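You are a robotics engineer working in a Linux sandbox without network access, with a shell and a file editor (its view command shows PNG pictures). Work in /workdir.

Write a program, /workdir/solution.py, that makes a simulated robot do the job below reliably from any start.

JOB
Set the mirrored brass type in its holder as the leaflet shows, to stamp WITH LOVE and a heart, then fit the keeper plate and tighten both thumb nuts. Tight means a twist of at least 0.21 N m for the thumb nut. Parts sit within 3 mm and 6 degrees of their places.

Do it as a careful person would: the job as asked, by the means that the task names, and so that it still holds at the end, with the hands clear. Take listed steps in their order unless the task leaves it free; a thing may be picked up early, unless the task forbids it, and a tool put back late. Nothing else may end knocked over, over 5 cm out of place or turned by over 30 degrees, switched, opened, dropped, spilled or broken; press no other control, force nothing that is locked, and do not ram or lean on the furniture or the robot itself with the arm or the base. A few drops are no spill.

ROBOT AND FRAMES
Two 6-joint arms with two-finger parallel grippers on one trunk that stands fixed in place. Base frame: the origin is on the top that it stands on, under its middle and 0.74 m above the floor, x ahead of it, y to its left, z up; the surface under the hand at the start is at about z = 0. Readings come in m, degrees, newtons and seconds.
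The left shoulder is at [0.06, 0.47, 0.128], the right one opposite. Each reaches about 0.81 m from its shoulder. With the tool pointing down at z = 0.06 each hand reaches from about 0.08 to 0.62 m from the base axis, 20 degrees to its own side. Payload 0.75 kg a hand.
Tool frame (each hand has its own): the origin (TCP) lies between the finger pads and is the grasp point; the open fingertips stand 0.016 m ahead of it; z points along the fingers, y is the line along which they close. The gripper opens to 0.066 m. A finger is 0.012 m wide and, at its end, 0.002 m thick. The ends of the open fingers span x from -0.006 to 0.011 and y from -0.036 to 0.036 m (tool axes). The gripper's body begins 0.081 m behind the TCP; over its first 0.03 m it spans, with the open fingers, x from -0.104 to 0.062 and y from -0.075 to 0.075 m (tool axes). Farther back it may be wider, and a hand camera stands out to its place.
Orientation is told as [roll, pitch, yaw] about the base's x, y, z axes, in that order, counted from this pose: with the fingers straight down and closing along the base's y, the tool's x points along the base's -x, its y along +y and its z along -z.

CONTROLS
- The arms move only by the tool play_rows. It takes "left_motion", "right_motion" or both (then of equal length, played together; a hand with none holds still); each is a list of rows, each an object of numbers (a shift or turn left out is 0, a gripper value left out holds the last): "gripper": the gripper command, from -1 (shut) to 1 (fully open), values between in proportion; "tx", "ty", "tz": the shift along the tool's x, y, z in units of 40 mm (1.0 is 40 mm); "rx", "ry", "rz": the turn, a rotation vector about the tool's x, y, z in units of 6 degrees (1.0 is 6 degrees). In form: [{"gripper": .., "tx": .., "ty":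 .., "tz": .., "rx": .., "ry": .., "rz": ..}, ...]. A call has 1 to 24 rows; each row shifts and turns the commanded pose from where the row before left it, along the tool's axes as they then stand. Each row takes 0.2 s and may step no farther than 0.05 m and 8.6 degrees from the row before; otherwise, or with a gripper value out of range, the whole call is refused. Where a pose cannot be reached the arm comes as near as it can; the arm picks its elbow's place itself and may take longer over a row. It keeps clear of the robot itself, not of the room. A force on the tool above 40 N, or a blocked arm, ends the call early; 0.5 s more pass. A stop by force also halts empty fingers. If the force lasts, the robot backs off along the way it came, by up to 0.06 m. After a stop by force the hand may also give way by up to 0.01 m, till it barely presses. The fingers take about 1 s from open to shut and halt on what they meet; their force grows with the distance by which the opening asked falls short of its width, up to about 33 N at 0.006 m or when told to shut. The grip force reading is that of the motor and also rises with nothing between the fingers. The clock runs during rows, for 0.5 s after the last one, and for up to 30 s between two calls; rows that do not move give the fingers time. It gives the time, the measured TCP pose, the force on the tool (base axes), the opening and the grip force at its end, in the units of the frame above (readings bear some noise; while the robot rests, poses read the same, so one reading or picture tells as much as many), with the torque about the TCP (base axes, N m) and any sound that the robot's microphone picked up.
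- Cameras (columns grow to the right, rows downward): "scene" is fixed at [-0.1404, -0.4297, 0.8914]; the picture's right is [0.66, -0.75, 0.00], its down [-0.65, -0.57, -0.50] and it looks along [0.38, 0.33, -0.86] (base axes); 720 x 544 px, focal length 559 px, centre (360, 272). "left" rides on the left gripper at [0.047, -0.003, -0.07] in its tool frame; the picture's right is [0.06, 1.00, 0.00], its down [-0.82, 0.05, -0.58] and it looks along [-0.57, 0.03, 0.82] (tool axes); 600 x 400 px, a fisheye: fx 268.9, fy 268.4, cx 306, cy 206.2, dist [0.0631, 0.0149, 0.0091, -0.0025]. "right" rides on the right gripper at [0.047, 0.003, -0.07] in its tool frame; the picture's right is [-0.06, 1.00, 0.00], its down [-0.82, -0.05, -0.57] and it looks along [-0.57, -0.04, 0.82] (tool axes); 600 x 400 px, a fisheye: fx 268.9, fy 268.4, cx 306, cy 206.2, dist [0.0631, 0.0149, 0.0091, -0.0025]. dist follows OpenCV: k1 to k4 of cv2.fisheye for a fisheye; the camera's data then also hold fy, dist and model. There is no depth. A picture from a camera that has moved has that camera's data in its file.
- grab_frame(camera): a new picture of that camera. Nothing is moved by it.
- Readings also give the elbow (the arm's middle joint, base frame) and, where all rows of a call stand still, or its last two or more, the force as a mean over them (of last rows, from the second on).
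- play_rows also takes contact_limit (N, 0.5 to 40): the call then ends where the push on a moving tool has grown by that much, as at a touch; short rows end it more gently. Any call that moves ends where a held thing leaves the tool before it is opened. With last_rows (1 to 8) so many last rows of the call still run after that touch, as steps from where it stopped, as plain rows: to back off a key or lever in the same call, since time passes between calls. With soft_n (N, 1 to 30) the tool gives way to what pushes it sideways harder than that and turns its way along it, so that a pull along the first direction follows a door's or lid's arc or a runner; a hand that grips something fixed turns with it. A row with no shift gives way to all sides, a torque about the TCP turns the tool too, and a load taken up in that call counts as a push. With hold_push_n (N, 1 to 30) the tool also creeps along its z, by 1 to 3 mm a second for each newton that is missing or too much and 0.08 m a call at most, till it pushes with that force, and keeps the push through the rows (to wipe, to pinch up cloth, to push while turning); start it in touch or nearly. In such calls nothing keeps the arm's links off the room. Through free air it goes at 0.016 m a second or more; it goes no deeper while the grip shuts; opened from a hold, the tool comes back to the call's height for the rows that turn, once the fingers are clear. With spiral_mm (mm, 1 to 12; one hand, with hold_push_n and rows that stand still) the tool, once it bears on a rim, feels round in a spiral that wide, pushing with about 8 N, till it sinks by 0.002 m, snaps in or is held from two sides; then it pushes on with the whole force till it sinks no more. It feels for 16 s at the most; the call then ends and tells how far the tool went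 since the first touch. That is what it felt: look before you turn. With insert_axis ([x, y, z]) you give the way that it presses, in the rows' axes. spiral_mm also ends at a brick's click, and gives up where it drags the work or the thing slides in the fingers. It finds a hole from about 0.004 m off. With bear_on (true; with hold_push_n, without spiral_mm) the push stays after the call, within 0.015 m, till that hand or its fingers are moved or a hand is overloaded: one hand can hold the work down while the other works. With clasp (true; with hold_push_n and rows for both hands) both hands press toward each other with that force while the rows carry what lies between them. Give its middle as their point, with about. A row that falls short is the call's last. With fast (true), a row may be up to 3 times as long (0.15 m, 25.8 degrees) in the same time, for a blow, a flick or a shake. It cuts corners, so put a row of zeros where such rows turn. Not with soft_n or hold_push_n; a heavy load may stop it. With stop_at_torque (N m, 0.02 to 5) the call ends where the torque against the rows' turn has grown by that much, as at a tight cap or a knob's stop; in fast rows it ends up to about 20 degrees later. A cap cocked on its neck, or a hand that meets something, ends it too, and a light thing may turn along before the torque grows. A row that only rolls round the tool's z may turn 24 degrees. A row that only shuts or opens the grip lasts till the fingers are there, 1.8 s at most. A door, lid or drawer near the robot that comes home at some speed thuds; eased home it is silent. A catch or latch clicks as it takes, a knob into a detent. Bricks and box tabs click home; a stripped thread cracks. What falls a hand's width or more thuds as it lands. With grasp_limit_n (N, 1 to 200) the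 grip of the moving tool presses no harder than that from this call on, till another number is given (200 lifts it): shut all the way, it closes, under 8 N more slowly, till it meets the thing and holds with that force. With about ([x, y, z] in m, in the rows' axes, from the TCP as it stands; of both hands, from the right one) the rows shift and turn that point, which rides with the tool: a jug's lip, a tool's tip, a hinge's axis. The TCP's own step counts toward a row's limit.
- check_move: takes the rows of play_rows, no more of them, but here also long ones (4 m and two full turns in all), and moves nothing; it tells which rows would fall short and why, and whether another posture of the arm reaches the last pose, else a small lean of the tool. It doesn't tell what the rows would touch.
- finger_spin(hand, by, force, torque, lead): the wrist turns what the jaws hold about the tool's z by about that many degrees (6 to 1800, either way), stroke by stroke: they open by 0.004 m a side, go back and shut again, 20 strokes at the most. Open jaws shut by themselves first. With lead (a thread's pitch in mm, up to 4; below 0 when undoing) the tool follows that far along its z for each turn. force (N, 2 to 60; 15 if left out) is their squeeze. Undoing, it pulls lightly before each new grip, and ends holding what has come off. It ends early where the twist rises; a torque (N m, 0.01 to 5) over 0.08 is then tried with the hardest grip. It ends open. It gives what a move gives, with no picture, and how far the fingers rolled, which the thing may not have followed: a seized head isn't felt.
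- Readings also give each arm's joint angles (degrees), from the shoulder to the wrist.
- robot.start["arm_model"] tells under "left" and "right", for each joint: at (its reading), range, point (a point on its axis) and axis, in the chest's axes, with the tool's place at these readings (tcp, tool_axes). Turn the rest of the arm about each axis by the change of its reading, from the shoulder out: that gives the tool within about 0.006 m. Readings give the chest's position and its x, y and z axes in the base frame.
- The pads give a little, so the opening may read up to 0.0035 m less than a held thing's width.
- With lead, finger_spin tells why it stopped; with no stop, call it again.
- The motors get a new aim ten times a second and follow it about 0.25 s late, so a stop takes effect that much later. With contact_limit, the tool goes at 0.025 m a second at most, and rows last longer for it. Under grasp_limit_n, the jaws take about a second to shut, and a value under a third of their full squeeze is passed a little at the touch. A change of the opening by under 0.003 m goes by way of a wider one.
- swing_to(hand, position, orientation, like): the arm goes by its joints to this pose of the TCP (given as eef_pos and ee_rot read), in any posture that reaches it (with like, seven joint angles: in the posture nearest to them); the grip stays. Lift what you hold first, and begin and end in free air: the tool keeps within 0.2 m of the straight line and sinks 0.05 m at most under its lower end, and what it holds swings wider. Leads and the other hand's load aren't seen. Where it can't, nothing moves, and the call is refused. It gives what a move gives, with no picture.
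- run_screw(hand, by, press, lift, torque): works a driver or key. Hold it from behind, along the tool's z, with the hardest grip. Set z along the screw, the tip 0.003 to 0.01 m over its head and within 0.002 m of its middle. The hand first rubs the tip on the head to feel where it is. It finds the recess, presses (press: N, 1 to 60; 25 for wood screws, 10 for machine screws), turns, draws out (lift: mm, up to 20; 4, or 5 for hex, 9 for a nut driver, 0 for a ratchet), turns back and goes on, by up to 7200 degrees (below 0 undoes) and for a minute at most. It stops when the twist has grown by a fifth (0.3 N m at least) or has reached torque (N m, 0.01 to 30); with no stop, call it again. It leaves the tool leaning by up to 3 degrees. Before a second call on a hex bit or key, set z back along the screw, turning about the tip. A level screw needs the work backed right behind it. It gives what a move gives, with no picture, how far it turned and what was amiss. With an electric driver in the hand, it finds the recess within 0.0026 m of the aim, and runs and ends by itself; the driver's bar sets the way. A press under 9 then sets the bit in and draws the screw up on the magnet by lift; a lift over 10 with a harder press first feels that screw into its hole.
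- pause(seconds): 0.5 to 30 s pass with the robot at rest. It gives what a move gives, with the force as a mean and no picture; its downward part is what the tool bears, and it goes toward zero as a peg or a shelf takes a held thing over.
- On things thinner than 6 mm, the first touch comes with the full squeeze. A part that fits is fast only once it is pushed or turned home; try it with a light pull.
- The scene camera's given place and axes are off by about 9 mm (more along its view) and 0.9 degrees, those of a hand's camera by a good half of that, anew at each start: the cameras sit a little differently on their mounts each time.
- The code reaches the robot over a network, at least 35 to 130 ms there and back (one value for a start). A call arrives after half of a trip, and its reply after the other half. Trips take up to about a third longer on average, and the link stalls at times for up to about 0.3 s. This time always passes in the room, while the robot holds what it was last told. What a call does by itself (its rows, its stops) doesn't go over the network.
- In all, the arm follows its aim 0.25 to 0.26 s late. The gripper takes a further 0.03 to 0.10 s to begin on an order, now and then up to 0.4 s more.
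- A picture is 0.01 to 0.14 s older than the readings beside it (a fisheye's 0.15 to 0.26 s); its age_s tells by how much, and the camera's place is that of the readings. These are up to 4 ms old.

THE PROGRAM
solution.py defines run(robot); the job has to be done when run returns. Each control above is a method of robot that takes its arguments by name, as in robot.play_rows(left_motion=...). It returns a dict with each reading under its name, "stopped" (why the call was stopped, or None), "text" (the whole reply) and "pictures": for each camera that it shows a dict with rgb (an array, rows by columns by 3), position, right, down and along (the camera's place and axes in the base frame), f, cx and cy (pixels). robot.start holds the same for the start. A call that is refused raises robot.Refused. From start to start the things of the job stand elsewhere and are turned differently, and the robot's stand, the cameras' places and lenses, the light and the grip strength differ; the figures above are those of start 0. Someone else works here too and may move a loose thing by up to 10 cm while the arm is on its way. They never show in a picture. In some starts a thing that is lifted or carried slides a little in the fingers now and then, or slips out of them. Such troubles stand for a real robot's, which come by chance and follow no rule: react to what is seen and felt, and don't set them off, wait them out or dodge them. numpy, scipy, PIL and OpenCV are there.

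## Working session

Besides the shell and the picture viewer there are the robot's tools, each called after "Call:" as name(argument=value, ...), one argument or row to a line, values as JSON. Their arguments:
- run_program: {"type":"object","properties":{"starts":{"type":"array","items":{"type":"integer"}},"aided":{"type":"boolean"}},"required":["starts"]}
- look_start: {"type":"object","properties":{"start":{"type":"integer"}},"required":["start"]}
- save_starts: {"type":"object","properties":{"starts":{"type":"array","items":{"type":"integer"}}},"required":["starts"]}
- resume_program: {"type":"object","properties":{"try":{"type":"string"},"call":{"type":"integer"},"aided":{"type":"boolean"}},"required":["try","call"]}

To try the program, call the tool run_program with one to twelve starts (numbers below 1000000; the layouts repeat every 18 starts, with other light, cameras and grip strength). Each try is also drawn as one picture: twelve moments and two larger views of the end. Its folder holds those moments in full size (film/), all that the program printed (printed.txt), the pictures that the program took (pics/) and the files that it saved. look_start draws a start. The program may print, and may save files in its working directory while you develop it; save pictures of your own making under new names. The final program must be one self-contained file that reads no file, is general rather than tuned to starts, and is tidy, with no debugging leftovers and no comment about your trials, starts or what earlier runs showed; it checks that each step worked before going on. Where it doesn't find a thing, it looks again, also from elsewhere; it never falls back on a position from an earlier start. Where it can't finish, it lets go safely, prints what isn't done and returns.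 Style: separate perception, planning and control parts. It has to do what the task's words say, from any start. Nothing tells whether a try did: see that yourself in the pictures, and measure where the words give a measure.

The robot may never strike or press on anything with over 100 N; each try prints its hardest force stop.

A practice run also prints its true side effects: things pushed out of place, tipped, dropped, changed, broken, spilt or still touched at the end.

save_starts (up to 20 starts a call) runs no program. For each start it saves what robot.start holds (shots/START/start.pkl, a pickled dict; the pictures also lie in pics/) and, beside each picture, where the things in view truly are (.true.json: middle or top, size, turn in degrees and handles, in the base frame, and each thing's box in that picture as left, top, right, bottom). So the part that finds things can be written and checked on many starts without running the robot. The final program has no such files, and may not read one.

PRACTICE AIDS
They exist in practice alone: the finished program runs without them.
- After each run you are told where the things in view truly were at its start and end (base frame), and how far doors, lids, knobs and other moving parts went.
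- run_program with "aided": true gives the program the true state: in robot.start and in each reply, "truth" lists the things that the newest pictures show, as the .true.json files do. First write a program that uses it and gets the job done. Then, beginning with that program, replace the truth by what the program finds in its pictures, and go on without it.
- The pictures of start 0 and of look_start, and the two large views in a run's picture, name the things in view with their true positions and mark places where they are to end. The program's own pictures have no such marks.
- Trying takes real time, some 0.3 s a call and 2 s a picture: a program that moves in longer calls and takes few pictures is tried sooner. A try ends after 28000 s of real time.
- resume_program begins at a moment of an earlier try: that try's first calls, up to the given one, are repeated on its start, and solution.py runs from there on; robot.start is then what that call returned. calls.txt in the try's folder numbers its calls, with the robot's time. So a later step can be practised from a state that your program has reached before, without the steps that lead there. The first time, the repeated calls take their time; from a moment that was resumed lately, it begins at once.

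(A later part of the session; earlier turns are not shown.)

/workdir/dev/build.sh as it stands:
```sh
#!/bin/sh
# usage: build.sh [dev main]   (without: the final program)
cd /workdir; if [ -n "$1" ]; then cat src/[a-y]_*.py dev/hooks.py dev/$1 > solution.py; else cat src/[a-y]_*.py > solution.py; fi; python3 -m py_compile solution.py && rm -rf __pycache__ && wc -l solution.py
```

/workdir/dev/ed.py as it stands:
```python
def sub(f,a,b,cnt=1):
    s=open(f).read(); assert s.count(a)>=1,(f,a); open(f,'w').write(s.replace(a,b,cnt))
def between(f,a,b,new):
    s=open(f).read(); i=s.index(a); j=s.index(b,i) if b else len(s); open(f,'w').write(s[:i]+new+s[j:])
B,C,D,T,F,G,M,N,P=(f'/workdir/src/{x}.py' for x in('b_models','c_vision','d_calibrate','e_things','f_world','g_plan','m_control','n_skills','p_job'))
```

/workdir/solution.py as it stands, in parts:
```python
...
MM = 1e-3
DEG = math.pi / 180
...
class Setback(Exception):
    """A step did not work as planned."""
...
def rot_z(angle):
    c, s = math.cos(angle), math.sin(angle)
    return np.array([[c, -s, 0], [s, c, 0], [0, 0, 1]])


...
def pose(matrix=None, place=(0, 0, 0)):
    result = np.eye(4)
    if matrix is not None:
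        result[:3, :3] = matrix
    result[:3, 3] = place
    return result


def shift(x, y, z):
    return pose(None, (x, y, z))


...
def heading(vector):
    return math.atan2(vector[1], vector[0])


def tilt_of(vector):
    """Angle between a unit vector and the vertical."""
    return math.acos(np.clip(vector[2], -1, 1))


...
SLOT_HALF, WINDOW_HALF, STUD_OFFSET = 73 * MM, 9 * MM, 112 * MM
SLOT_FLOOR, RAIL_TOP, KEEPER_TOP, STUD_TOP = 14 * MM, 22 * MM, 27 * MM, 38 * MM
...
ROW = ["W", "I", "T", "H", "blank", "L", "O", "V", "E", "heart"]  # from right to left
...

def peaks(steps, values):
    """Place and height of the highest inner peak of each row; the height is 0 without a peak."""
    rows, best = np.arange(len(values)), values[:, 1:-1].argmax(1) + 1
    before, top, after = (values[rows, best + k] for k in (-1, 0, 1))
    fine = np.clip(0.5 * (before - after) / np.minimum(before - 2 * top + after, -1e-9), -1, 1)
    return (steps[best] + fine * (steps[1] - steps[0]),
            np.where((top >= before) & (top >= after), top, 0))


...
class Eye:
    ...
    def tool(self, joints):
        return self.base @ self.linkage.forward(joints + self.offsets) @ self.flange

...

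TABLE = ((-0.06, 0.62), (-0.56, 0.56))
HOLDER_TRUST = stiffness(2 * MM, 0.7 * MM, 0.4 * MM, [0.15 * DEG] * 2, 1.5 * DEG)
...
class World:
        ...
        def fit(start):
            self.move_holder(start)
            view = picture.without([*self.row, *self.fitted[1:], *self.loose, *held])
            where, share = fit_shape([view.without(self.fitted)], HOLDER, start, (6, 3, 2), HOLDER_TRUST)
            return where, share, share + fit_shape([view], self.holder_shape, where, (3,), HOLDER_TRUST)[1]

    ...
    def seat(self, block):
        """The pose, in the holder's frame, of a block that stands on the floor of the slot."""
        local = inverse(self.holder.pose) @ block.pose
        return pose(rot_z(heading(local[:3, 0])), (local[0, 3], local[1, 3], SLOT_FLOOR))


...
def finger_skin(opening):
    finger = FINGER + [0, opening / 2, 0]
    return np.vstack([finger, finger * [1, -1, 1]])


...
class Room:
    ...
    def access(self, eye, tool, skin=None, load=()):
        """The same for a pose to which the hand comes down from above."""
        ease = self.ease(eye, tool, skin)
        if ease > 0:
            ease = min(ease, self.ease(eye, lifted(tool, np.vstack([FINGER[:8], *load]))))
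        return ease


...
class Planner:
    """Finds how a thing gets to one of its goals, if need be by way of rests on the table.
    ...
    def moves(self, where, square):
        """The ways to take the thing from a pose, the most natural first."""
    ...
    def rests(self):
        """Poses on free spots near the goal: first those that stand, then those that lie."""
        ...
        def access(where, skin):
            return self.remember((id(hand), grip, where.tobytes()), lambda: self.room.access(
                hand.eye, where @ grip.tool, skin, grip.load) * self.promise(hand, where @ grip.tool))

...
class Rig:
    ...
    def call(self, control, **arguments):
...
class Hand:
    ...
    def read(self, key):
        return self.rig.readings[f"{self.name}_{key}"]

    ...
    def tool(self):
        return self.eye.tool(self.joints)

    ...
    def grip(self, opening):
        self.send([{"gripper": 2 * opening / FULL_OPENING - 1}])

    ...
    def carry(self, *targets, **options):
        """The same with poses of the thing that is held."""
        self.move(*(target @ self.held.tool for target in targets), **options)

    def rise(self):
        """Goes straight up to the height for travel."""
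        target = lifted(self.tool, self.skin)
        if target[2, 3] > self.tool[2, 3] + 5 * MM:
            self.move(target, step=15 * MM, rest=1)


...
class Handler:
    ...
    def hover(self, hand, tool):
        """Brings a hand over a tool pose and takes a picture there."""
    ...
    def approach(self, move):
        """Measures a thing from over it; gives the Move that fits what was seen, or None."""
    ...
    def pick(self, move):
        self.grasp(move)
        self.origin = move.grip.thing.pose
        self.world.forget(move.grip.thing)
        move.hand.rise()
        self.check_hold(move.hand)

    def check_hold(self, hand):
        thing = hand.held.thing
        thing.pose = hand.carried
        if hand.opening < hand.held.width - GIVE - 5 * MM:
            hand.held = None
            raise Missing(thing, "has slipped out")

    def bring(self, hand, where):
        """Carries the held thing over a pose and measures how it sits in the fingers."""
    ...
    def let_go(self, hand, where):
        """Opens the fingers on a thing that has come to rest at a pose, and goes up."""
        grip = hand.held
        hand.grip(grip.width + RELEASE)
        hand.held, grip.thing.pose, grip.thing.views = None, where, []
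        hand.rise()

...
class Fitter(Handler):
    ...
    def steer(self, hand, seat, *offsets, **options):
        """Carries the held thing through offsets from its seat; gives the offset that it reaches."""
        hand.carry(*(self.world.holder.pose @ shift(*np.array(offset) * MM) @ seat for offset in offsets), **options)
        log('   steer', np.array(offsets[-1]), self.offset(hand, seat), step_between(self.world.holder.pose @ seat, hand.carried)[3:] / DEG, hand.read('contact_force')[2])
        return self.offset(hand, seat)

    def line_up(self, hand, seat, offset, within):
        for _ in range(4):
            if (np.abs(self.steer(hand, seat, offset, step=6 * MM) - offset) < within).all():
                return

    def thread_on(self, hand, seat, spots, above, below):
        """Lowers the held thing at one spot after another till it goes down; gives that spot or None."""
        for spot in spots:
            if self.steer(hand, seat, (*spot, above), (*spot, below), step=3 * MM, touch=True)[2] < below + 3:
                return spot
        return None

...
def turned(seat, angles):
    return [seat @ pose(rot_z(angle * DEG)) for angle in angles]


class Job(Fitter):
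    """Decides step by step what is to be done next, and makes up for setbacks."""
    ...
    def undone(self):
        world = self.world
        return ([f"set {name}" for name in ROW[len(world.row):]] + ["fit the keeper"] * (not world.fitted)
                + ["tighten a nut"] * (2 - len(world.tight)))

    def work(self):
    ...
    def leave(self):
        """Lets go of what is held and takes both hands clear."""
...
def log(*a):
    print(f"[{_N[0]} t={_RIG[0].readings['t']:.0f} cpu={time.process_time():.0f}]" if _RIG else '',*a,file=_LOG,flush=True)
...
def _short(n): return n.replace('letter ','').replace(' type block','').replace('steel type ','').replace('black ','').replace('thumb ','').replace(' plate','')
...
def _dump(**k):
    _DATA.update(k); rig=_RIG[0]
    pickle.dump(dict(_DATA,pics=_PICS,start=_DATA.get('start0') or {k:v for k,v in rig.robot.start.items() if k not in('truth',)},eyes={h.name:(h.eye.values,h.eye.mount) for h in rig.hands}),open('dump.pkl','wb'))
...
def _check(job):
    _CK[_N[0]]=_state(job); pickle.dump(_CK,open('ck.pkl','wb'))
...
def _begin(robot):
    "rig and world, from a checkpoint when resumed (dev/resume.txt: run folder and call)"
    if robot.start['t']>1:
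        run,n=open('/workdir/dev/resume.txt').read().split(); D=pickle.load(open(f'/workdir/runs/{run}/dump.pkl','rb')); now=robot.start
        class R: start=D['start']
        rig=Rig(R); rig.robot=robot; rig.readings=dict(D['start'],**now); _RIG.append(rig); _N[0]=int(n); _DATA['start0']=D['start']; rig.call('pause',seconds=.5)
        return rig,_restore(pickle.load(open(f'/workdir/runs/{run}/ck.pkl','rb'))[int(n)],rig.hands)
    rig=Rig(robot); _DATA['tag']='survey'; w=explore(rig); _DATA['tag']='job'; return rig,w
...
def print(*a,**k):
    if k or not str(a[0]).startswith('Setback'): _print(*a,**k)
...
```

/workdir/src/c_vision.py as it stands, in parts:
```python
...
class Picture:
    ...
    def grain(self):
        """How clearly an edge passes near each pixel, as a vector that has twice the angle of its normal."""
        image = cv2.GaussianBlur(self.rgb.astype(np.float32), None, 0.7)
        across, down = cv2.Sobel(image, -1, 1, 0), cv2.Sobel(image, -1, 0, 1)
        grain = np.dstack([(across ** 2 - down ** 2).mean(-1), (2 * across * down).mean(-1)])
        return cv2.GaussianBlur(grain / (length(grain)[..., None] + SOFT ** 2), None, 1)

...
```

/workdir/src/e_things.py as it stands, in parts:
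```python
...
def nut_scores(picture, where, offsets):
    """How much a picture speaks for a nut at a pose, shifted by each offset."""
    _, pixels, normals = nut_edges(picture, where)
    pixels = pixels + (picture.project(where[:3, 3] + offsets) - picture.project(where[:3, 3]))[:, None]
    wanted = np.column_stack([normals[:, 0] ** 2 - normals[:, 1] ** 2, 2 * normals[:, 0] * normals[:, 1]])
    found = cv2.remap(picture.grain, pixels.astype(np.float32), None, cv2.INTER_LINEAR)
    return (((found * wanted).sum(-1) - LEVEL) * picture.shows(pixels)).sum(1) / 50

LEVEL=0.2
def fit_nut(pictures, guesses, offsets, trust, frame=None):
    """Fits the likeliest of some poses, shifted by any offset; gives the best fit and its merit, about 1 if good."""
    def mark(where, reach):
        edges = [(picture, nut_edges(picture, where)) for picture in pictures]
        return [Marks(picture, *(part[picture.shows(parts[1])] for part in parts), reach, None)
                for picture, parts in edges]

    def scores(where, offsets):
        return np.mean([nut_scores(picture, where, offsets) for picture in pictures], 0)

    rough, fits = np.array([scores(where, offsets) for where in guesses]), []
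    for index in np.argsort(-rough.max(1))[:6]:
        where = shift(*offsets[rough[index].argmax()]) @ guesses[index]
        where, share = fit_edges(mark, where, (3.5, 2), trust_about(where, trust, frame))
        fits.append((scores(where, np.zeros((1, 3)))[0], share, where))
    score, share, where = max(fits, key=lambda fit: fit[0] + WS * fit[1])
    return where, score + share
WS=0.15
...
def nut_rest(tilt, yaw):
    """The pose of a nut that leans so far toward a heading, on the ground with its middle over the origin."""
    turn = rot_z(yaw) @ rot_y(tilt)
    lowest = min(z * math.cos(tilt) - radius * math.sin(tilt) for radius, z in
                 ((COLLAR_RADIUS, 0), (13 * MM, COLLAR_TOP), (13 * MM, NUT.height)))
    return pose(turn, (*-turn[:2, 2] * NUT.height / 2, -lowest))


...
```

View /tmp/m.png

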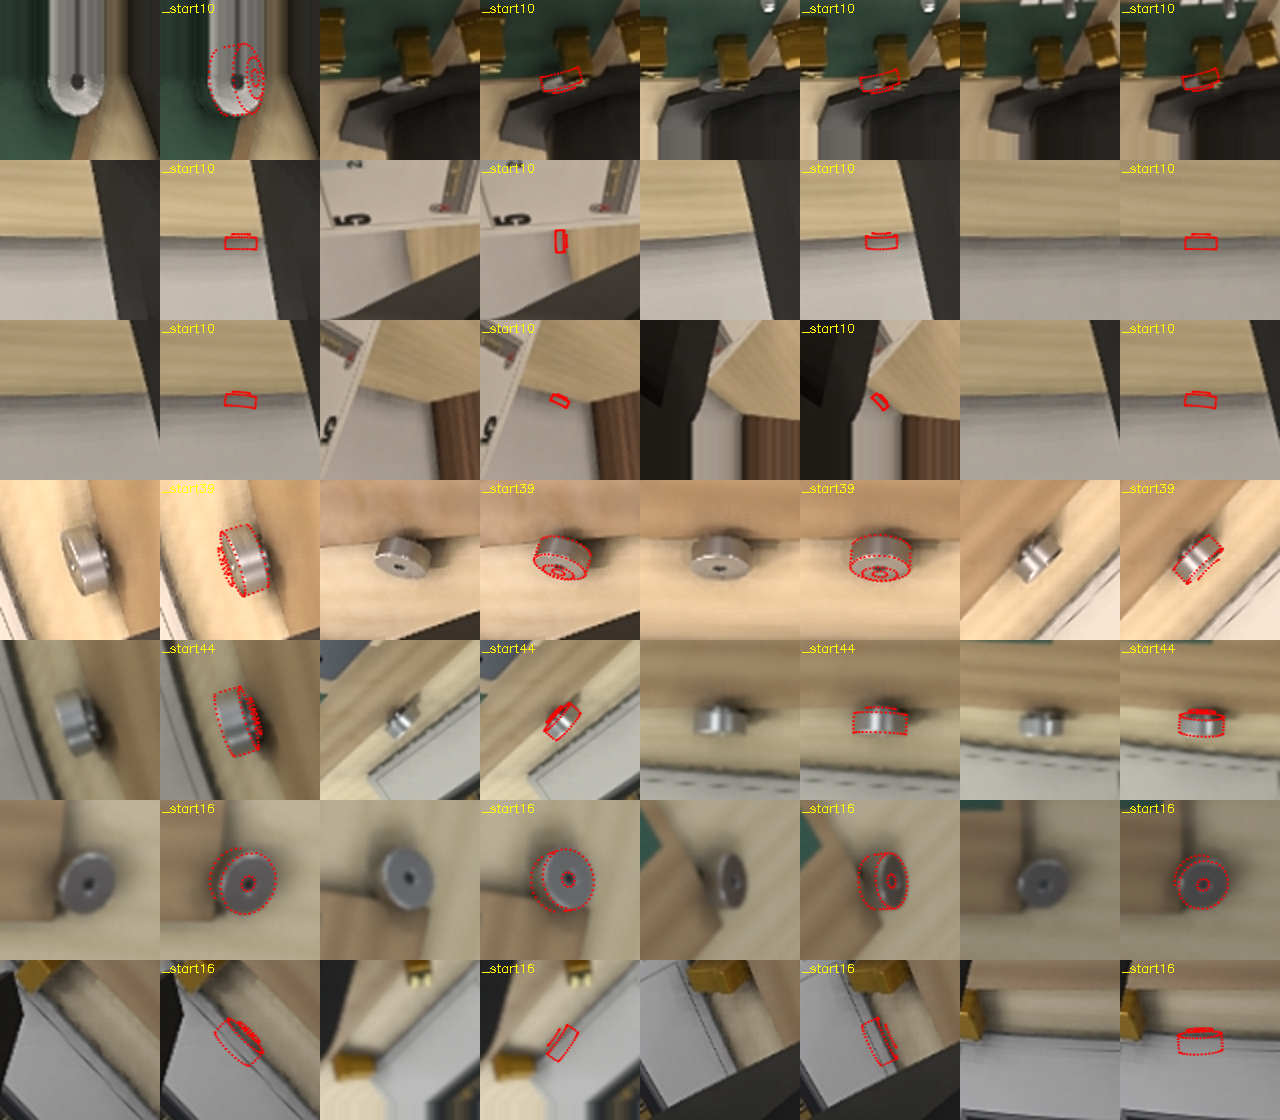

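```bash
cd /workdir/dev; python3 - <<'E'
exec(open('ed.py').read())
sub(C,"SOFT=25\ndef peaks","def peaks"); sub(C,"SOFT ** 2","25 ** 2")
sub(T,"- LEVEL)","- 0.2)"); sub(T,"\nLEVEL=0.2\n","\n\n"); sub(T,"fit[0] + WS * fit[1]","fit[0] + 0.15 * fit[1]"); sub(T,"WS=0.15\n","")
sub(F,"TABLE = ((-0.06, 0.62), (-0.56, 0.56))","TABLE = ((-0.06, 0.57), (-0.56, 0.56))")
E
cat > m_g.py <<'E'
# stress test without the row: nuts are dropped on purpose
def _tr(rig):
    r=rig.robot.grab_frame(camera='scene'); _N[0]+=1
    tr=r.get('truth') or []; tr=tr['things'] if isinstance(tr,dict) else tr
    _DATA.setdefault('truth',{})[_N[0]]=tr
    return ' '.join(f"{_short(t['name'])[-6:][0].upper()}{np.round(np.array(t['centre'])*1e3).astype(int).tolist()}{t['yaw']:.0f}/{t['tilt']}".replace(', ',',') for t in tr if 'nut' in t['name'] or 'holder' in t['name'] or 'keeper' in t['name'])
_S=int(os.getcwd().split('start')[-1].split('_')[0]); _R=np.random.default_rng(_S); _TODO=[(_S//18+_S)%4,(_S//18+_S+1+_S//4%3)%4]
_step2=Job.step
def _st2(self):
    log('TRUTH',_tr(self.rig)); _step2(self)
Job.step=_st2
def _keeper(self,hand,seat):
    world=self.world
    self.bring(hand, world.holder.pose @ shift(55 * MM, 0, 0) @ seat); self.line_up(hand,seat,(0,0,24),(1,1,2))
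    spot=self.thread_on(hand,seat,[(0,0),(1,0),(-1,0),(0,1.5),(0,-1.5),(2,0),(-2,0),(0,3),(0,-3)],19,11)
    if spot and any(self.steer(hand, seat, (*spot, 1), step=3 * MM, touch=True)[2] < height for height in (4, 7)):
        world.fitted.append(world.keeper); return self.let_go(hand, world.holder.pose @ seat)
    raise Setback('keeper')
Job.fit_keeper=_keeper
def _drop(self,hand):
    hand.grip(.05); hand.rig.call('pause',seconds=1); hand.grip(0); hand.rise(); log('DROPPED',_tr(self.rig)); self.check_hold(hand)
_fn=Job.fetch_nut
def _f2(self,nut):
    w=self.world
    if not(_TODO and nut.standing and len(_TODO)+len(w.tight)==2): return _fn(self,nut)
    kind=_TODO.pop(0); log('SCENARIO',kind); pl=Planner(w,self.hands,nut,[w.holder.pose]); moves=[m for m in pl.moves(nut.pose,False) if m.ease>.8]
    if kind<2:
        side = -w.seat(w.fitted[1])[1, 3] if w.fitted[1:] else w.seat(nut)[1, 3]; y=math.copysign(STUD_OFFSET,side); a=_R.uniform(0,6.3)
        at=shift(_R.uniform(-.015,.015),y*_R.uniform(.3,.9),.07) if kind==0 else shift(.008*math.cos(a),y+.008*math.sin(a),STUD_TOP+.003)
        T=[w.holder.pose@t for t in turned(at,range(0,360,30))]; moves=[m for m in moves if m.grip.square]
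    else:
        T=[shift(*r[:2,3],r[2,3]+.035)@nut_rest((85,135)[kind-2]*DEG,heading(r[:3,0]))@pose(rot_z(s*DEG)) for r in pl.rests()[0][:60] for s in range(0,360,30)]; moves=[m for m in moves if tilt_of(-m.grip.tool[:3,2])>35*DEG][:6]
    for m in moves:
        for t in T:
            if (t@m.grip.tool)[2,2]<(-.05 if kind==3 else -.5) and pl.room.access(m.hand.eye,t@m.grip.tool,finger_skin(.05),m.grip.load)>.5:
                self.approach(m); self.pick(m); self.hover(m.hand,t@m.hand.held.tool); m.hand.carry(t); return _drop(self,m.hand)
    log('NO SCENARIO'); return _fn(self,nut)
Job.fetch_nut=_f2
def run(robot):
    try:
        rig,world=_begin(robot); job=Job(rig,world); log('world',[(t.name,np.round(t.middle*1e3).astype(int).tolist(),round(tilt_of(t.pose[:3,2])/DEG)) for t in world.nuts])
        ROW.clear(); job.row_checks=0
        job.work(); job.leave(); log('END',job.undone(),_tr(rig)); print('END',job.undone()); _check(job)
    except Exception: log(traceback.format_exc()); print('EXC')
    _dump()
E
./build.sh m_g.py; python3 -m pyflakes ../solution.py 2>&1 | head; python3 -c "
for s in [0,2,3,5,6,7,8,9,10,11,14,15]: print(s,[(s//18+s)%4,(s//18+s+1+s//4%3)%4],end='; ')"
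```

```text
2737 solution.py
python3.13: No module named pyflakes
0 [0, 1]; 2 [2, 3]; 3 [3, 0]; 5 [1, 3]; 6 [2, 0]; 7 [3, 1]; 8 [0, 3]; 9 [1, 0]; 10 [2, 1]; 11 [3, 2]; 14 [2, 3]; 15 [3, 0]; 
```

Call:
run_program(
  starts=[0,2,3,5,6,7,8,9,10,11,14,15],
  aided=true,
)

```text
start 0: the program ran to its end; ended at 544 s after 321 calls; force stops 0; side effects: none; picture: runs/030_start0/film.png
truly, at the start (base frame, m): steel type holder middle [0.237, -0.061, 0.027], turned -104.0 degrees; letter w type block middle [0.203, 0.108, 0.025], turned 180.0 degrees; letter i type block middle [0.437, -0.322, 0.025], turned -43.0 degrees; letter t type block middle [0.157, -0.349, 0.017], turned 71.0 degrees; letter h type block middle [0.152, -0.262, 0.017], turned -146.0 degrees; blank type block middle [0.34, 0.264, 0.021], turned 135.0 degrees; letter l type block middle [0.428, -0.071, 0.025], turned -99.0 degrees; letter o type block middle [0.387, 0.039, 0.025], turned 15.0 degrees; letter v type block middle [0.416, -0.291, 0.025], turned -92.0 degrees; letter e type block middle [0.236, -0.262, 0.025], turned -105.0 degrees; heart type block middle [0.19, 0.315, 0.017], turned 110.0 degrees; black keeper plate middle [0.34, -0.04, 0.023], turned -90.0 degrees; thumb nut middle [0.4, 0.244, 0.015], turned 180.0 degrees; thumb nut middle [0.398, -0.253, 0.015], turned -21.0 degrees; letter s type block middle [0.35, 0.16, 0.025], turned -90.0 degrees; letter n type block middle [0.295, 0.16, 0.025], turned -90.0 degrees
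truly, at the end (base frame, m): steel type holder middle [0.237, -0.061, 0.027], turned -104.0 degrees; letter w type block middle [0.203, 0.108, 0.025], turned 180.0 degrees; letter i type block middle [0.437, -0.322, 0.025], turned -43.0 degrees; letter t type block middle [0.157, -0.349, 0.017], turned 71.0 degrees; letter h type block middle [0.152, -0.262, 0.017], turned -146.0 degrees; blank type block middle [0.34, 0.264, 0.021], turned 135.0 degrees; letter l type block middle [0.428, -0.071, 0.025], turned -99.0 degrees; letter o type block middle [0.387, 0.039, 0.025], turned 15.0 degrees; letter v type block middle [0.416, -0.291, 0.025], turned -92.0 degrees; letter e type block middle [0.236, -0.262, 0.025], turned -105.0 degrees; heart type block middle [0.19, 0.315, 0.017], turned 110.0 degrees; black keeper plate middle [0.236, -0.061, 0.032], turned -104.0 degrees; thumb nut middle [0.263, 0.047, 0.041], turned 66.0 degrees; thumb nut middle [0.21, -0.17, 0.041], turned 73.0 degrees; letter a type block middle [0.24, 0.19, 0.025], turned -90.0 degrees; letter n type block middle [0.295, 0.16, 0.025], turned -90.0 degrees
END []

start 2: the program ran to its end; ended at 584 s after 335 calls; force stops 0; side effects: none; picture: runs/030_start2/film.png
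truly, at the start (base frame, m): steel type holder middle [0.204, 0.052, 0.027], turned -90.0 degrees; letter w type block middle [0.094, 0.346, 0.017], turned -170.0 degrees; letter i type block middle [0.123, -0.264, 0.007], turned -173.0 degrees; letter t type block middle [0.368, -0.129, 0.025], turned -109.0 degrees; letter h type block middle [0.129, 0.05, 0.007], turned 26.0 degrees; blank type block middle [0.262, 0.345, 0.021], turned 152.0 degrees; letter l type block middle [0.143, -0.195, 0.017], turned -97.0 degrees; letter o type block middle [0.117, 0.108, 0.017], turned 36.0 degrees; letter v type block middle [0.248, -0.28, 0.007], turned -69.0 degrees; letter e type block middle [0.203, -0.248, 0.025], turned -134.0 degrees; heart type block middle [0.154, 0.229, 0.025], turned 0.0 degrees; black keeper plate middle [0.292, 0.052, 0.023], turned -90.0 degrees; thumb nut middle [0.329, 0.358, 0.015], turned -118.0 degrees; thumb nut middle [0.384, -0.054, 0.015], turned -55.0 degrees; letter s type block middle [0.301, 0.252, 0.025], turned -90.0 degrees; type board middle [0.272, 0.052, 0.01], turned -90.0 degrees
truly, at the end (base frame, m): steel type holder middle [0.204, 0.049, 0.027], turned -90.0 degrees; letter w type block middle [0.094, 0.346, 0.017], turned -170.0 degrees; letter i type block middle [0.123, -0.264, 0.007], turned -173.0 degrees; letter t type block middle [0.368, -0.129, 0.025], turned -109.0 degrees; letter h type block middle [0.129, 0.05, 0.007], turned 26.0 degrees; blank type block middle [0.262, 0.345, 0.021], turned 152.0 degrees; letter l type block middle [0.143, -0.195, 0.017], turned -97.0 degrees; letter o type block middle [0.117, 0.108, 0.017], turned 36.0 degrees; letter v type block middle [0.248, -0.28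, 0.007], turned -69.0 degrees; letter e type block middle [0.204, -0.248, 0.025], turned -134.0 degrees; heart type block middle [0.154, 0.229, 0.025], turned 0.0 degrees; black keeper plate middle [0.205, 0.047, 0.032], turned -90.0 degrees; thumb nut middle [0.204, -0.063, 0.041], turned -59.0 degrees; thumb nut middle [0.204, 0.161, 0.041], turned 66.0 degrees; letter a type block middle [0.191, 0.282, 0.025], turned -90.0 degrees; letter n type block middle [0.246, 0.252, 0.025], turned -90.0 degrees
END []

start 3: the program ran to its end; ended at 555 s after 308 calls; force stops 0; side effects: none; picture: runs/030_start3/film.png
truly, at the start (base frame, m): steel type holder middle [0.202, 0.01, 0.027], turned -90.0 degrees; letter w type block middle [0.351, -0.019, 0.025], turned 17.0 degrees; letter i type block middle [0.114, -0.021, 0.017], turned 14.0 degrees; letter t type block middle [0.377, -0.2, 0.025], turned 20.0 degrees; letter h type block middle [0.317, -0.191, 0.025], turned 115.0 degrees; blank type block middle [0.094, 0.198, 0.013], turned 97.0 degrees; letter l type block middle [0.289, -0.34, 0.007], turned 116.0 degrees; letter o type block middle [0.392, 0.351, 0.017], turned 115.0 degrees; letter v type block middle [0.377, -0.253, 0.025], turned -66.0 degrees; letter e type block middle [0.347, -0.088, 0.025], turned 140.0 degrees; heart type block middle [0.112, 0.276, 0.007], turned -155.0 degrees; black keeper plate middle [0.29, 0.01, 0.023], turned -90.0 degrees; thumb nut middle [0.397, 0.051, 0.011], turned 172.0 degrees; thumb nut middle [0.369, 0.135, 0.015], turned -73.0 degrees; type board middle [0.27, 0.01, 0.01], turned -90.0 degrees; letter s type block middle [0.3, 0.21, 0.025], turned -90.0 degrees
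truly, at the end (base frame, m): steel type holder middle [0.202, 0.011, 0.027], turned -90.0 degrees; letter w type block middle [0.351, -0.019, 0.025], turned 17.0 degrees; letter i type block middle [0.114, -0.021, 0.017], turned 14.0 degrees; letter t type block middle [0.377, -0.2, 0.025], turned 20.0 degrees; letter h type block middle [0.317, -0.191, 0.025], turned 115.0 degrees; blank type block middle [0.094, 0.198, 0.013], turned 97.0 degrees; letter l type block middle [0.289, -0.34, 0.007], turned 116.0 degrees; letter o type block middle [0.392, 0.351, 0.017], turned 115.0 degrees; letter v type block middle [0.377, -0.253, 0.025], turned -66.0 degrees; letter e type block middle [0.347, -0.088, 0.025], turned 140.0 degrees; heart type block middle [0.112, 0.276, 0.007], turned -155.0 degrees; black keeper plate middle [0.203, 0.01, 0.032], turned -90.0 degrees; thumb nut middle [0.202, -0.101, 0.041], turned 68.0 degrees; thumb nut middle [0.202, 0.123, 0.041], turned 76.0 degrees; letter a type block middle [0.19, 0.24, 0.025], turned -90.0 degrees; letter n type block middle [0.245, 0.21, 0.025], turned -90.0 degrees
END []

start 5: the program ran to its end; ended at 518 s after 304 calls; force stops 0; side effects: none; picture: runs/030_start5/film.png
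truly, at the start (base frame, m): steel type holder middle [0.252, 0.06, 0.027], turned -90.0 degrees; letter w type block middle [0.16, 0.3, 0.009], turned -90.0 degrees; letter i type block middle [0.154, -0.039, 0.017], turned 106.0 degrees; letter t type block middle [0.439, 0.108, 0.025], turned -42.0 degrees; letter h type block middle [0.431, -0.236, 0.025], turned 87.0 degrees; blank type block middle [0.111, 0.302, 0.013], turned 138.0 degrees; letter l type block middle [0.227, -0.335, 0.017], turned 128.0 degrees; letter o type block middle [0.262, 0.404, 0.007], turned 43.0 degrees; letter v type block middle [0.268, -0.259, 0.017], turned 90.0 degrees; letter e type block middle [0.405, -0.132, 0.025], turned 114.0 degrees; heart type block middle [0.141, 0.229, 0.017], turned -3.0 degrees; black keeper plate middle [0.34, 0.06, 0.023], turned -90.0 degrees; thumb nut middle [0.191, 0.185, 0.01], turned 164.0 degrees; thumb nut middle [0.393, 0.004, 0.015], turned -17.0 degrees; type board middle [0.32, 0.06, 0.01], turned -90.0 degrees; letter s type block middle [0.35, 0.26, 0.025], turned -90.0 degrees
truly, at the end (base frame, m): steel type holder middle [0.251, 0.059, 0.027], turned -90.0 degrees; letter w type block middle [0.16, 0.3, 0.009], turned -90.0 degrees; letter i type block middle [0.154, -0.039, 0.017], turned 106.0 degrees; letter t type block middle [0.439, 0.108, 0.025], turned -42.0 degrees; blank type block middle [0.111, 0.302, 0.013], turned 138.0 degrees; letter l type block middle [0.227, -0.335, 0.017], turned 128.0 degrees; letter o type block middle [0.262, 0.404, 0.007], turned 43.0 degrees; letter v type block middle [0.268, -0.259, 0.017], turned 90.0 degrees; letter e type block middle [0.405, -0.132, 0.025], turned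 114.0 degrees; heart type block middle [0.141, 0.229, 0.017], turned -3.0 degrees; black keeper plate middle [0.252, 0.059, 0.032], turned -90.0 degrees; thumb nut middle [0.252, 0.171, 0.041], turned -120.0 degrees; thumb nut middle [0.25, -0.053, 0.041], turned 147.0 degrees; letter a type block middle [0.24, 0.29, 0.025], turned -90.0 degrees; letter n type block middle [0.295, 0.26, 0.025], turned -90.0 degrees; letter s type block middle [0.35, 0.26, 0.025], turned -90.0 degrees
END []

start 6: the program ran to its end; ended at 576 s after 332 calls; force stops 0; side effects: none; picture: runs/030_start6/film.png
truly, at the start (base frame, m): steel type holder middle [0.202, -0.04, 0.027], turned -90.0 degrees; letter w type block middle [0.22, 0.303, 0.009], turned -15.0 degrees; letter i type block middle [0.353, -0.159, 0.025], turned -133.0 degrees; letter t type block middle [0.413, -0.245, 0.007], turned 157.0 degrees; letter h type block middle [0.342, -0.266, 0.025], turned -75.0 degrees; blank type block middle [0.198, 0.296, 0.007], turned -97.0 degrees; letter l type block middle [0.002, -0.141, 0.017], turned 41.0 degrees; letter o type block middle [0.079, 0.234, 0.017], turned 75.0 degrees; letter v type block middle [0.124, -0.357, 0.007], turned -169.0 degrees; letter e type block middle [0.104, -0.086, 0.017], turned -110.0 degrees; heart type block middle [0.344, 0.25, 0.025], turned -78.0 degrees; black keeper plate middle [0.29, -0.04, 0.023], turned -90.0 degrees; thumb nut middle [0.102, 0.138, 0.007], turned -154.0 degrees; thumb nut middle [0.268, -0.413, 0.007], turned 113.0 degrees; type board middle [0.27, -0.04, 0.01], turned -90.0 degrees; letter s type block middle [0.3, 0.16, 0.025], turned -90.0 degrees
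truly, at the end (base frame, m): steel type holder middle [0.201, -0.04, 0.027], turned -90.0 degrees; letter w type block middle [0.22, 0.303, 0.009], turned -15.0 degrees; letter i type block middle [0.353, -0.159, 0.025], turned -133.0 degrees; letter t type block middle [0.413, -0.245, 0.007], turned 157.0 degrees; letter h type block middle [0.342, -0.266, 0.025], turned -75.0 degrees; blank type block middle [0.198, 0.296, 0.007], turned -97.0 degrees; letter l type block middle [0.002, -0.141, 0.017], turned 41.0 degrees; letter o type block middle [0.079, 0.234, 0.017], turned 75.0 degrees; letter v type block middle [0.124, -0.357, 0.007], turned -169.0 degrees; letter e type block middle [0.104, -0.086, 0.017], turned -110.0 degrees; heart type block middle [0.344, 0.25, 0.025], turned -78.0 degrees; black keeper plate middle [0.201, -0.041, 0.032], turned -90.0 degrees; thumb nut middle [0.201, -0.152, 0.041], turned 93.0 degrees; thumb nut middle [0.202, 0.072, 0.041], turned 163.0 degrees; letter a type block middle [0.19, 0.19, 0.025], turned -90.0 degrees; letter n type block middle [0.245, 0.16, 0.025], turned -90.0 degrees
END []

start 7: the program ran to its end; ended at 453 s after 258 calls; force stops 0; side effects: none; picture: runs/030_start7/film.png
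truly, at the start (base frame, m): steel type holder middle [0.252, 0.06, 0.027], turned -90.0 degrees; letter w type block middle [0.434, 0.112, 0.025], turned -28.0 degrees; letter i type block middle [0.08, -0.07, 0.017], turned -120.0 degrees; letter t type block middle [0.303, -0.288, 0.017], turned -97.0 degrees; letter h type block middle [0.388, -0.288, 0.009], turned 8.0 degrees; blank type block middle [0.224, 0.395, 0.013], turned -35.0 degrees; letter l type block middle [0.247, -0.28, 0.017], turned 21.0 degrees; letter o type block middle [0.288, 0.405, 0.017], turned 58.0 degrees; letter v type block middle [0.334, -0.22, 0.025], turned -70.0 degrees; letter e type block middle [0.4, -0.137, 0.025], turned 164.0 degrees; heart type block middle [0.117, 0.262, 0.017], turned -54.0 degrees; black keeper plate middle [0.34, 0.06, 0.023], turned -90.0 degrees; thumb nut middle [0.4, -0.004, 0.015], turned 124.0 degrees; thumb nut middle [0.157, -0.269, 0.007], turned 8.0 degrees; type board middle [0.32, 0.06, 0.01], turned -90.0 degrees; letter n type block middle [0.295, 0.26, 0.025], turned -90.0 degrees
truly, at the end (base frame, m): steel type holder middle [0.252, 0.059, 0.027], turned -90.0 degrees; letter w type block middle [0.434, 0.112, 0.025], turned -28.0 degrees; letter i type block middle [0.08, -0.07, 0.017], turned -120.0 degrees; letter t type block middle [0.303, -0.288, 0.017], turned -97.0 degrees; letter h type block middle [0.388, -0.288, 0.009], turned 8.0 degrees; blank type block middle [0.224, 0.395, 0.013], turned -35.0 degrees; letter l type block middle [0.247, -0.28, 0.017], turned 21.0 degrees; letter o type block middle [0.288, 0.405, 0.017], turned 58.0 degrees; letter v type block middle [0.334, -0.22, 0.025], turned -70.0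 degrees; letter e type block middle [0.4, -0.137, 0.025], turned 163.0 degrees; heart type block middle [0.117, 0.262, 0.017], turned -54.0 degrees; black keeper plate middle [0.253, 0.059, 0.032], turned -90.0 degrees; thumb nut middle [0.252, 0.171, 0.041], turned 55.0 degrees; thumb nut middle [0.251, -0.053, 0.041], turned -20.0 degrees; letter a type block middle [0.24, 0.29, 0.025], turned -90.0 degrees; letter n type block middle [0.295, 0.26, 0.025], turned -90.0 degrees
END []

start 8: the program ran to its end; ended at 523 s after 295 calls; force stops 0; side effects: none; picture: runs/030_start8/film.png
truly, at the start (base frame, m): steel type holder middle [0.252, 0.06, 0.027], turned -90.0 degrees; letter w type block middle [0.419, 0.278, 0.025], turned 28.0 degrees; letter i type block middle [0.419, -0.246, 0.025], turned 57.0 degrees; letter t type block middle [0.284, -0.134, 0.025], turned -26.0 degrees; letter h type block middle [0.25, -0.228, 0.025], turned 98.0 degrees; blank type block middle [0.144, 0.14, 0.013], turned 158.0 degrees; letter l type block middle [0.396, 0.081, 0.025], turned -132.0 degrees; letter o type block middle [0.432, 0.093, 0.025], turned -162.0 degrees; letter v type block middle [0.345, -0.248, 0.025], turned 144.0 degrees; letter e type block middle [0.151, 0.023, 0.017], turned 32.0 degrees; heart type block middle [0.377, 0.288, 0.025], turned -98.0 degrees; black keeper plate middle [0.34, 0.06, 0.023], turned -90.0 degrees; thumb nut middle [0.431, 0.03, 0.015], turned -44.0 degrees; thumb nut middle [0.445, -0.116, 0.012], turned -63.0 degrees; letter n type block middle [0.295, 0.26, 0.025], turned -90.0 degrees; letter s type block middle [0.35, 0.26, 0.025], turned -90.0 degrees
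truly, at the end (base frame, m): steel type holder middle [0.251, 0.059, 0.027], turned -90.0 degrees; letter w type block middle [0.419, 0.278, 0.025], turned 28.0 degrees; letter i type block middle [0.419, -0.246, 0.025], turned 57.0 degrees; letter t type block middle [0.284, -0.134, 0.025], turned -26.0 degrees; letter h type block middle [0.25, -0.228, 0.025], turned 98.0 degrees; blank type block middle [0.144, 0.14, 0.013], turned 158.0 degrees; letter l type block middle [0.396, 0.081, 0.025], turned -132.0 degrees; letter o type block middle [0.432, 0.093, 0.025], turned -162.0 degrees; letter v type block middle [0.345, -0.248, 0.025], turned 144.0 degrees; letter e type block middle [0.151, 0.023, 0.017], turned 32.0 degrees; heart type block middle [0.377, 0.288, 0.025], turned -98.0 degrees; black keeper plate middle [0.251, 0.058, 0.032], turned -90.0 degrees; thumb nut middle [0.251, 0.171, 0.041], turned 87.0 degrees; thumb nut middle [0.251, -0.053, 0.041], turned -36.0 degrees; letter a type block middle [0.24, 0.29, 0.025], turned -90.0 degrees; letter n type block middle [0.295, 0.26, 0.025], turned -90.0 degrees
END []

start 9: the program ran to its end; ended at 494 s after 277 calls; force stops 0; side effects: none; picture: runs/030_start9/film.png
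truly, at the start (base frame, m): steel type holder middle [0.202, 0.06, 0.027], turned -90.0 degrees; letter w type block middle [0.384, 0.115, 0.025], turned -97.0 degrees; letter i type block middle [0.388, 0.068, 0.025], turned -83.0 degrees; letter t type block middle [0.232, -0.189, 0.025], turned 159.0 degrees; letter h type block middle [0.424, 0.045, 0.009], turned 105.0 degrees; blank type block middle [0.335, 0.049, 0.021], turned -86.0 degrees; letter l type block middle [0.117, -0.196, 0.009], turned 89.0 degrees; letter o type block middle [0.209, 0.419, 0.017], turned 63.0 degrees; letter v type block middle [0.207, -0.288, 0.017], turned -77.0 degrees; letter e type block middle [0.116, 0.054, 0.017], turned 89.0 degrees; heart type block middle [0.367, 0.399, 0.017], turned 68.0 degrees; black keeper plate middle [0.29, 0.06, 0.023], turned -90.0 degrees; thumb nut middle [0.075, 0.247, 0.007], turned 102.0 degrees; thumb nut middle [0.356, -0.025, 0.015], turned 113.0 degrees; letter s type block middle [0.3, 0.26, 0.025], turned -90.0 degrees; letter n type block middle [0.245, 0.26, 0.025], turned -90.0 degrees
truly, at the end (base frame, m): steel type holder middle [0.201, 0.061, 0.027], turned -90.0 degrees; letter w type block middle [0.384, 0.115, 0.025], turned -97.0 degrees; letter i type block middle [0.388, 0.068, 0.025], turned -83.0 degrees; letter t type block middle [0.232, -0.189, 0.025], turned 159.0 degrees; letter h type block middle [0.424, 0.045, 0.009], turned 105.0 degrees; blank type block middle [0.335, 0.049, 0.021], turned -86.0 degrees; letter l type block middle [0.117, -0.196, 0.009], turned 89.0 degrees; letter v type block middle [0.207, -0.288, 0.017], turned -77.0 degrees; letter e type block middle [0.116, 0.054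, 0.017], turned 89.0 degrees; heart type block middle [0.367, 0.399, 0.017], turned 68.0 degrees; black keeper plate middle [0.202, 0.062, 0.032], turned -90.0 degrees; thumb nut middle [0.202, 0.173, 0.041], turned 105.0 degrees; thumb nut middle [0.201, -0.051, 0.041], turned -34.0 degrees; letter a type block middle [0.19, 0.29, 0.025], turned -90.0 degrees; letter n type block middle [0.245, 0.26, 0.025], turned -90.0 degrees; letter s type block middle [0.3, 0.26, 0.025], turned -90.0 degrees
END []

start 10: the program ran to its end; ended at 580 s after 321 calls; force stops 0; side effects: none; picture: runs/030_start10/film.png
truly, at the start (base frame, m): steel type holder middle [0.152, 0.06, 0.027], turned -90.0 degrees; letter w type block middle [0.222, 0.355, 0.025], turned -54.0 degrees; letter i type block middle [0.081, 0.071, 0.017], turned -55.0 degrees; letter t type block middle [0.354, -0.212, 0.017], turned 111.0 degrees; letter h type block middle [0.063, -0.296, 0.017], turned -101.0 degrees; blank type block middle [0.104, 0.276, 0.021], turned 116.0 degrees; letter l type block middle [0.375, -0.029, 0.009], turned 105.0 degrees; letter o type block middle [0.334, 0.047, 0.025], turned -118.0 degrees; letter v type block middle [0.223, -0.249, 0.025], turned -140.0 degrees; letter e type block middle [0.141, -0.28, 0.007], turned -73.0 degrees; heart type block middle [0.381, 0.371, 0.017], turned 120.0 degrees; black keeper plate middle [0.24, 0.06, 0.023], turned -90.0 degrees; thumb nut middle [0.137, 0.345, 0.015], turned -31.0 degrees; thumb nut middle [0.178, -0.15, 0.015], turned -21.0 degrees; letter s type block middle [0.25, 0.26, 0.025], turned -90.0 degrees; type board middle [0.22, 0.06, 0.01], turned -90.0 degrees
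truly, at the end (base frame, m): steel type holder middle [0.152, 0.06, 0.027], turned -90.0 degrees; letter w type block middle [0.222, 0.355, 0.025], turned -54.0 degrees; letter i type block middle [0.081, 0.071, 0.017], turned -55.0 degrees; letter h type block middle [0.063, -0.296, 0.017], turned -101.0 degrees; blank type block middle [0.104, 0.276, 0.021], turned 116.0 degrees; letter l type block middle [0.375, -0.029, 0.009], turned 105.0 degrees; letter o type block middle [0.334, 0.047, 0.025], turned -118.0 degrees; letter v type block middle [0.223, -0.249, 0.025], turned -140.0 degrees; letter e type block middle [0.141, -0.28, 0.007], turned -73.0 degrees; heart type block middle [0.381, 0.371, 0.017], turned 120.0 degrees; black keeper plate middle [0.153, 0.06, 0.032], turned -90.0 degrees; thumb nut middle [0.152, -0.052, 0.041], turned -122.0 degrees; thumb nut middle [0.152, 0.172, 0.041], turned -66.0 degrees; letter s type block middle [0.25, 0.26, 0.025], turned -90.0 degrees; letter n type block middle [0.195, 0.26, 0.025], turned -90.0 degrees; letter a type block middle [0.14, 0.29, 0.025], turned -90.0 degrees
END []

start 11: the program ran to its end; ended at 698 s after 403 calls; force stops 0; side effects: none; picture: runs/030_start11/film.png
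truly, at the start (base frame, m): steel type holder middle [0.252, 0.06, 0.027], turned -90.0 degrees; letter w type block middle [0.307, 0.358, 0.025], turned 48.0 degrees; letter i type block middle [0.158, -0.022, 0.009], turned -85.0 degrees; letter t type block middle [0.169, -0.294, 0.017], turned -22.0 degrees; letter h type block middle [0.426, -0.132, 0.025], turned 121.0 degrees; blank type block middle [0.292, 0.217, 0.021], turned 180.0 degrees; letter l type block middle [0.315, -0.258, 0.017], turned -86.0 degrees; letter o type block middle [0.412, 0.127, 0.025], turned 69.0 degrees; letter v type block middle [0.148, -0.123, 0.017], turned -137.0 degrees; letter e type block middle [0.291, -0.114, 0.025], turned -74.0 degrees; heart type block middle [0.349, 0.211, 0.025], turned 171.0 degrees; black keeper plate middle [0.34, 0.06, 0.023], turned -90.0 degrees; thumb nut middle [0.186, 0.438, 0.007], turned 67.0 degrees; thumb nut middle [0.331, -0.321, 0.007], turned 62.0 degrees; type board middle [0.32, 0.06, 0.01], turned -90.0 degrees; letter s type block middle [0.35, 0.26, 0.025], turned -90.0 degrees
truly, at the end (base frame, m): steel type holder middle [0.252, 0.06, 0.027], turned -90.0 degrees; letter w type block middle [0.307, 0.358, 0.025], turned 48.0 degrees; letter i type block middle [0.158, -0.022, 0.009], turned -85.0 degrees; letter t type block middle [0.169, -0.294, 0.017], turned -22.0 degrees; letter h type block middle [0.426, -0.132, 0.025], turned 121.0 degrees; blank type block middle [0.292, 0.217, 0.021], turned 180.0 degrees; letter l type block middle [0.315, -0.258, 0.017], turned -86.0 degrees; letter o type block middle [0.412, 0.127, 0.025], turned 69.0 degrees; letter v type block middle [0.148, -0.123, 0.017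], turned -136.0 degrees; letter e type block middle [0.291, -0.114, 0.025], turned -74.0 degrees; heart type block middle [0.349, 0.211, 0.025], turned 171.0 degrees; black keeper plate middle [0.25, 0.062, 0.032], turned -90.0 degrees; thumb nut middle [0.252, 0.172, 0.041], turned -173.0 degrees; thumb nut middle [0.252, -0.052, 0.041], turned 80.0 degrees; letter a type block middle [0.24, 0.29, 0.025], turned -90.0 degrees; letter n type block middle [0.295, 0.26, 0.025], turned -90.0 degrees
END []

start 14: the program ran to its end; ended at 629 s after 384 calls; force stops 0; side effects: none; picture: runs/030_start14/film.png
truly, at the start (base frame, m): steel type holder middle [0.191, -0.04, 0.026], turned -51.0 degrees; letter w type block middle [0.308, 0.171, 0.025], turned 107.0 degrees; letter i type block middle [0.386, -0.032, 0.025], turned 41.0 degrees; letter t type block middle [0.171, -0.256, 0.017], turned -79.0 degrees; letter h type block middle [0.325, -0.174, 0.025], turned -108.0 degrees; blank type block middle [0.435, 0.284, 0.021], turned 38.0 degrees; letter l type block middle [0.435, -0.189, 0.025], turned -46.0 degrees; letter o type block middle [0.233, 0.121, 0.025], turned 28.0 degrees; letter v type block middle [0.153, -0.292, 0.017], turned 108.0 degrees; letter e type block middle [0.185, -0.347, 0.017], turned 27.0 degrees; heart type block middle [0.277, 0.311, 0.025], turned -28.0 degrees; black keeper plate middle [0.34, 0.01, 0.023], turned -90.0 degrees; thumb nut middle [0.445, -0.021, 0.012], turned 25.0 degrees; thumb nut middle [0.263, -0.335, 0.007], turned 141.0 degrees; letter s type block middle [0.35, 0.21, 0.025], turned -90.0 degrees; letter a type block middle [0.24, 0.24, 0.025], turned -90.0 degrees
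truly, at the end (base frame, m): steel type holder middle [0.18, -0.047, 0.026], turned -53.0 degrees; letter w type block middle [0.308, 0.171, 0.025], turned 107.0 degrees; letter i type block middle [0.386, -0.032, 0.025], turned 41.0 degrees; letter t type block middle [0.171, -0.256, 0.017], turned -79.0 degrees; letter h type block middle [0.325, -0.174, 0.025], turned -108.0 degrees; blank type block middle [0.435, 0.284, 0.021], turned 38.0 degrees; letter l type block middle [0.435, -0.189, 0.025], turned -46.0 degrees; letter o type block middle [0.233, 0.121, 0.025], turned 28.0 degrees; letter v type block middle [0.153, -0.292, 0.017], turned 108.0 degrees; letter e type block middle [0.185, -0.347, 0.017], turned 27.0 degrees; heart type block middle [0.277, 0.311, 0.025], turned -28.0 degrees; black keeper plate middle [0.179, -0.048, 0.031], turned -53.0 degrees; thumb nut middle [0.246, -0.136, 0.044], turned 141.0 degrees; thumb nut middle [0.111, 0.043, 0.036], turned -175.0 degrees; letter a type block middle [0.24, 0.24, 0.025], turned -90.0 degrees; letter n type block middle [0.295, 0.21, 0.025], turned -90.0 degrees
END []

start 15: the program ran to its end; ended at 543 s after 319 calls; force stops 0; side effects: none; picture: runs/030_start15/film.png
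truly, at the start (base frame, m): steel type holder middle [0.162, -0.099, 0.019], turned 88.0 degrees; letter w type block middle [0.234, 0.233, 0.025], turned -115.0 degrees; letter i type block middle [0.27, -0.093, 0.025], turned -63.0 degrees; letter t type block middle [0.465, -0.175, 0.007], turned -174.0 degrees; letter h type block middle [0.347, -0.329, 0.015], turned 13.0 degrees; blank type block middle [0.47, 0.056, 0.007], turned 31.0 degrees; letter l type block middle [0.426, -0.122, 0.025], turned 134.0 degrees; letter o type block middle [0.467, -0.02, 0.007], turned 139.0 degrees; letter v type block middle [0.258, -0.134, 0.025], turned 30.0 degrees; letter e type block middle [0.396, -0.002, 0.025], turned -154.0 degrees; heart type block middle [0.334, 0.312, 0.017], turned -167.0 degrees; black keeper plate middle [0.343, -0.039, 0.023], turned -90.0 degrees; thumb nut middle [0.417, 0.197, 0.015], turned -171.0 degrees; thumb nut middle [0.255, -0.031, 0.015], turned -134.0 degrees; letter s type block middle [0.352, 0.161, 0.025], turned -89.0 degrees; letter n type block middle [0.297, 0.16, 0.025], turned -89.0 degrees
truly, at the end (base frame, m): steel type holder middle [0.162, -0.099, 0.019], turned 88.0 degrees; letter w type block middle [0.234, 0.234, 0.025], turned -115.0 degrees; letter i type block middle [0.27, -0.092, 0.025], turned -63.0 degrees; letter t type block middle [0.465, -0.175, 0.007], turned -177.0 degrees; letter h type block middle [0.347, -0.329, 0.015], turned 12.0 degrees; blank type block middle [0.47, 0.056, 0.007], turned 31.0 degrees; letter l type block middle [0.426, -0.122, 0.025], turned 134.0 degrees; letter o type block middle [0.467, -0.02, 0.007], turned 139.0 degrees; letter v type block middle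 [0.258, -0.134, 0.025], turned 30.0 degrees; letter e type block middle [0.396, -0.002, 0.025], turned -154.0 degrees; heart type block middle [0.334, 0.312, 0.017], turned -167.0 degrees; black keeper plate middle [0.162, -0.097, 0.024], turned -92.0 degrees; thumb nut middle [0.165, 0.013, 0.033], turned 119.0 degrees; thumb nut middle [0.158, -0.211, 0.033], turned -177.0 degrees; letter n type block middle [0.297, 0.16, 0.025], turned -89.0 degrees; letter s type block middle [0.352, 0.161, 0.025], turned -89.0 degrees
END []
```

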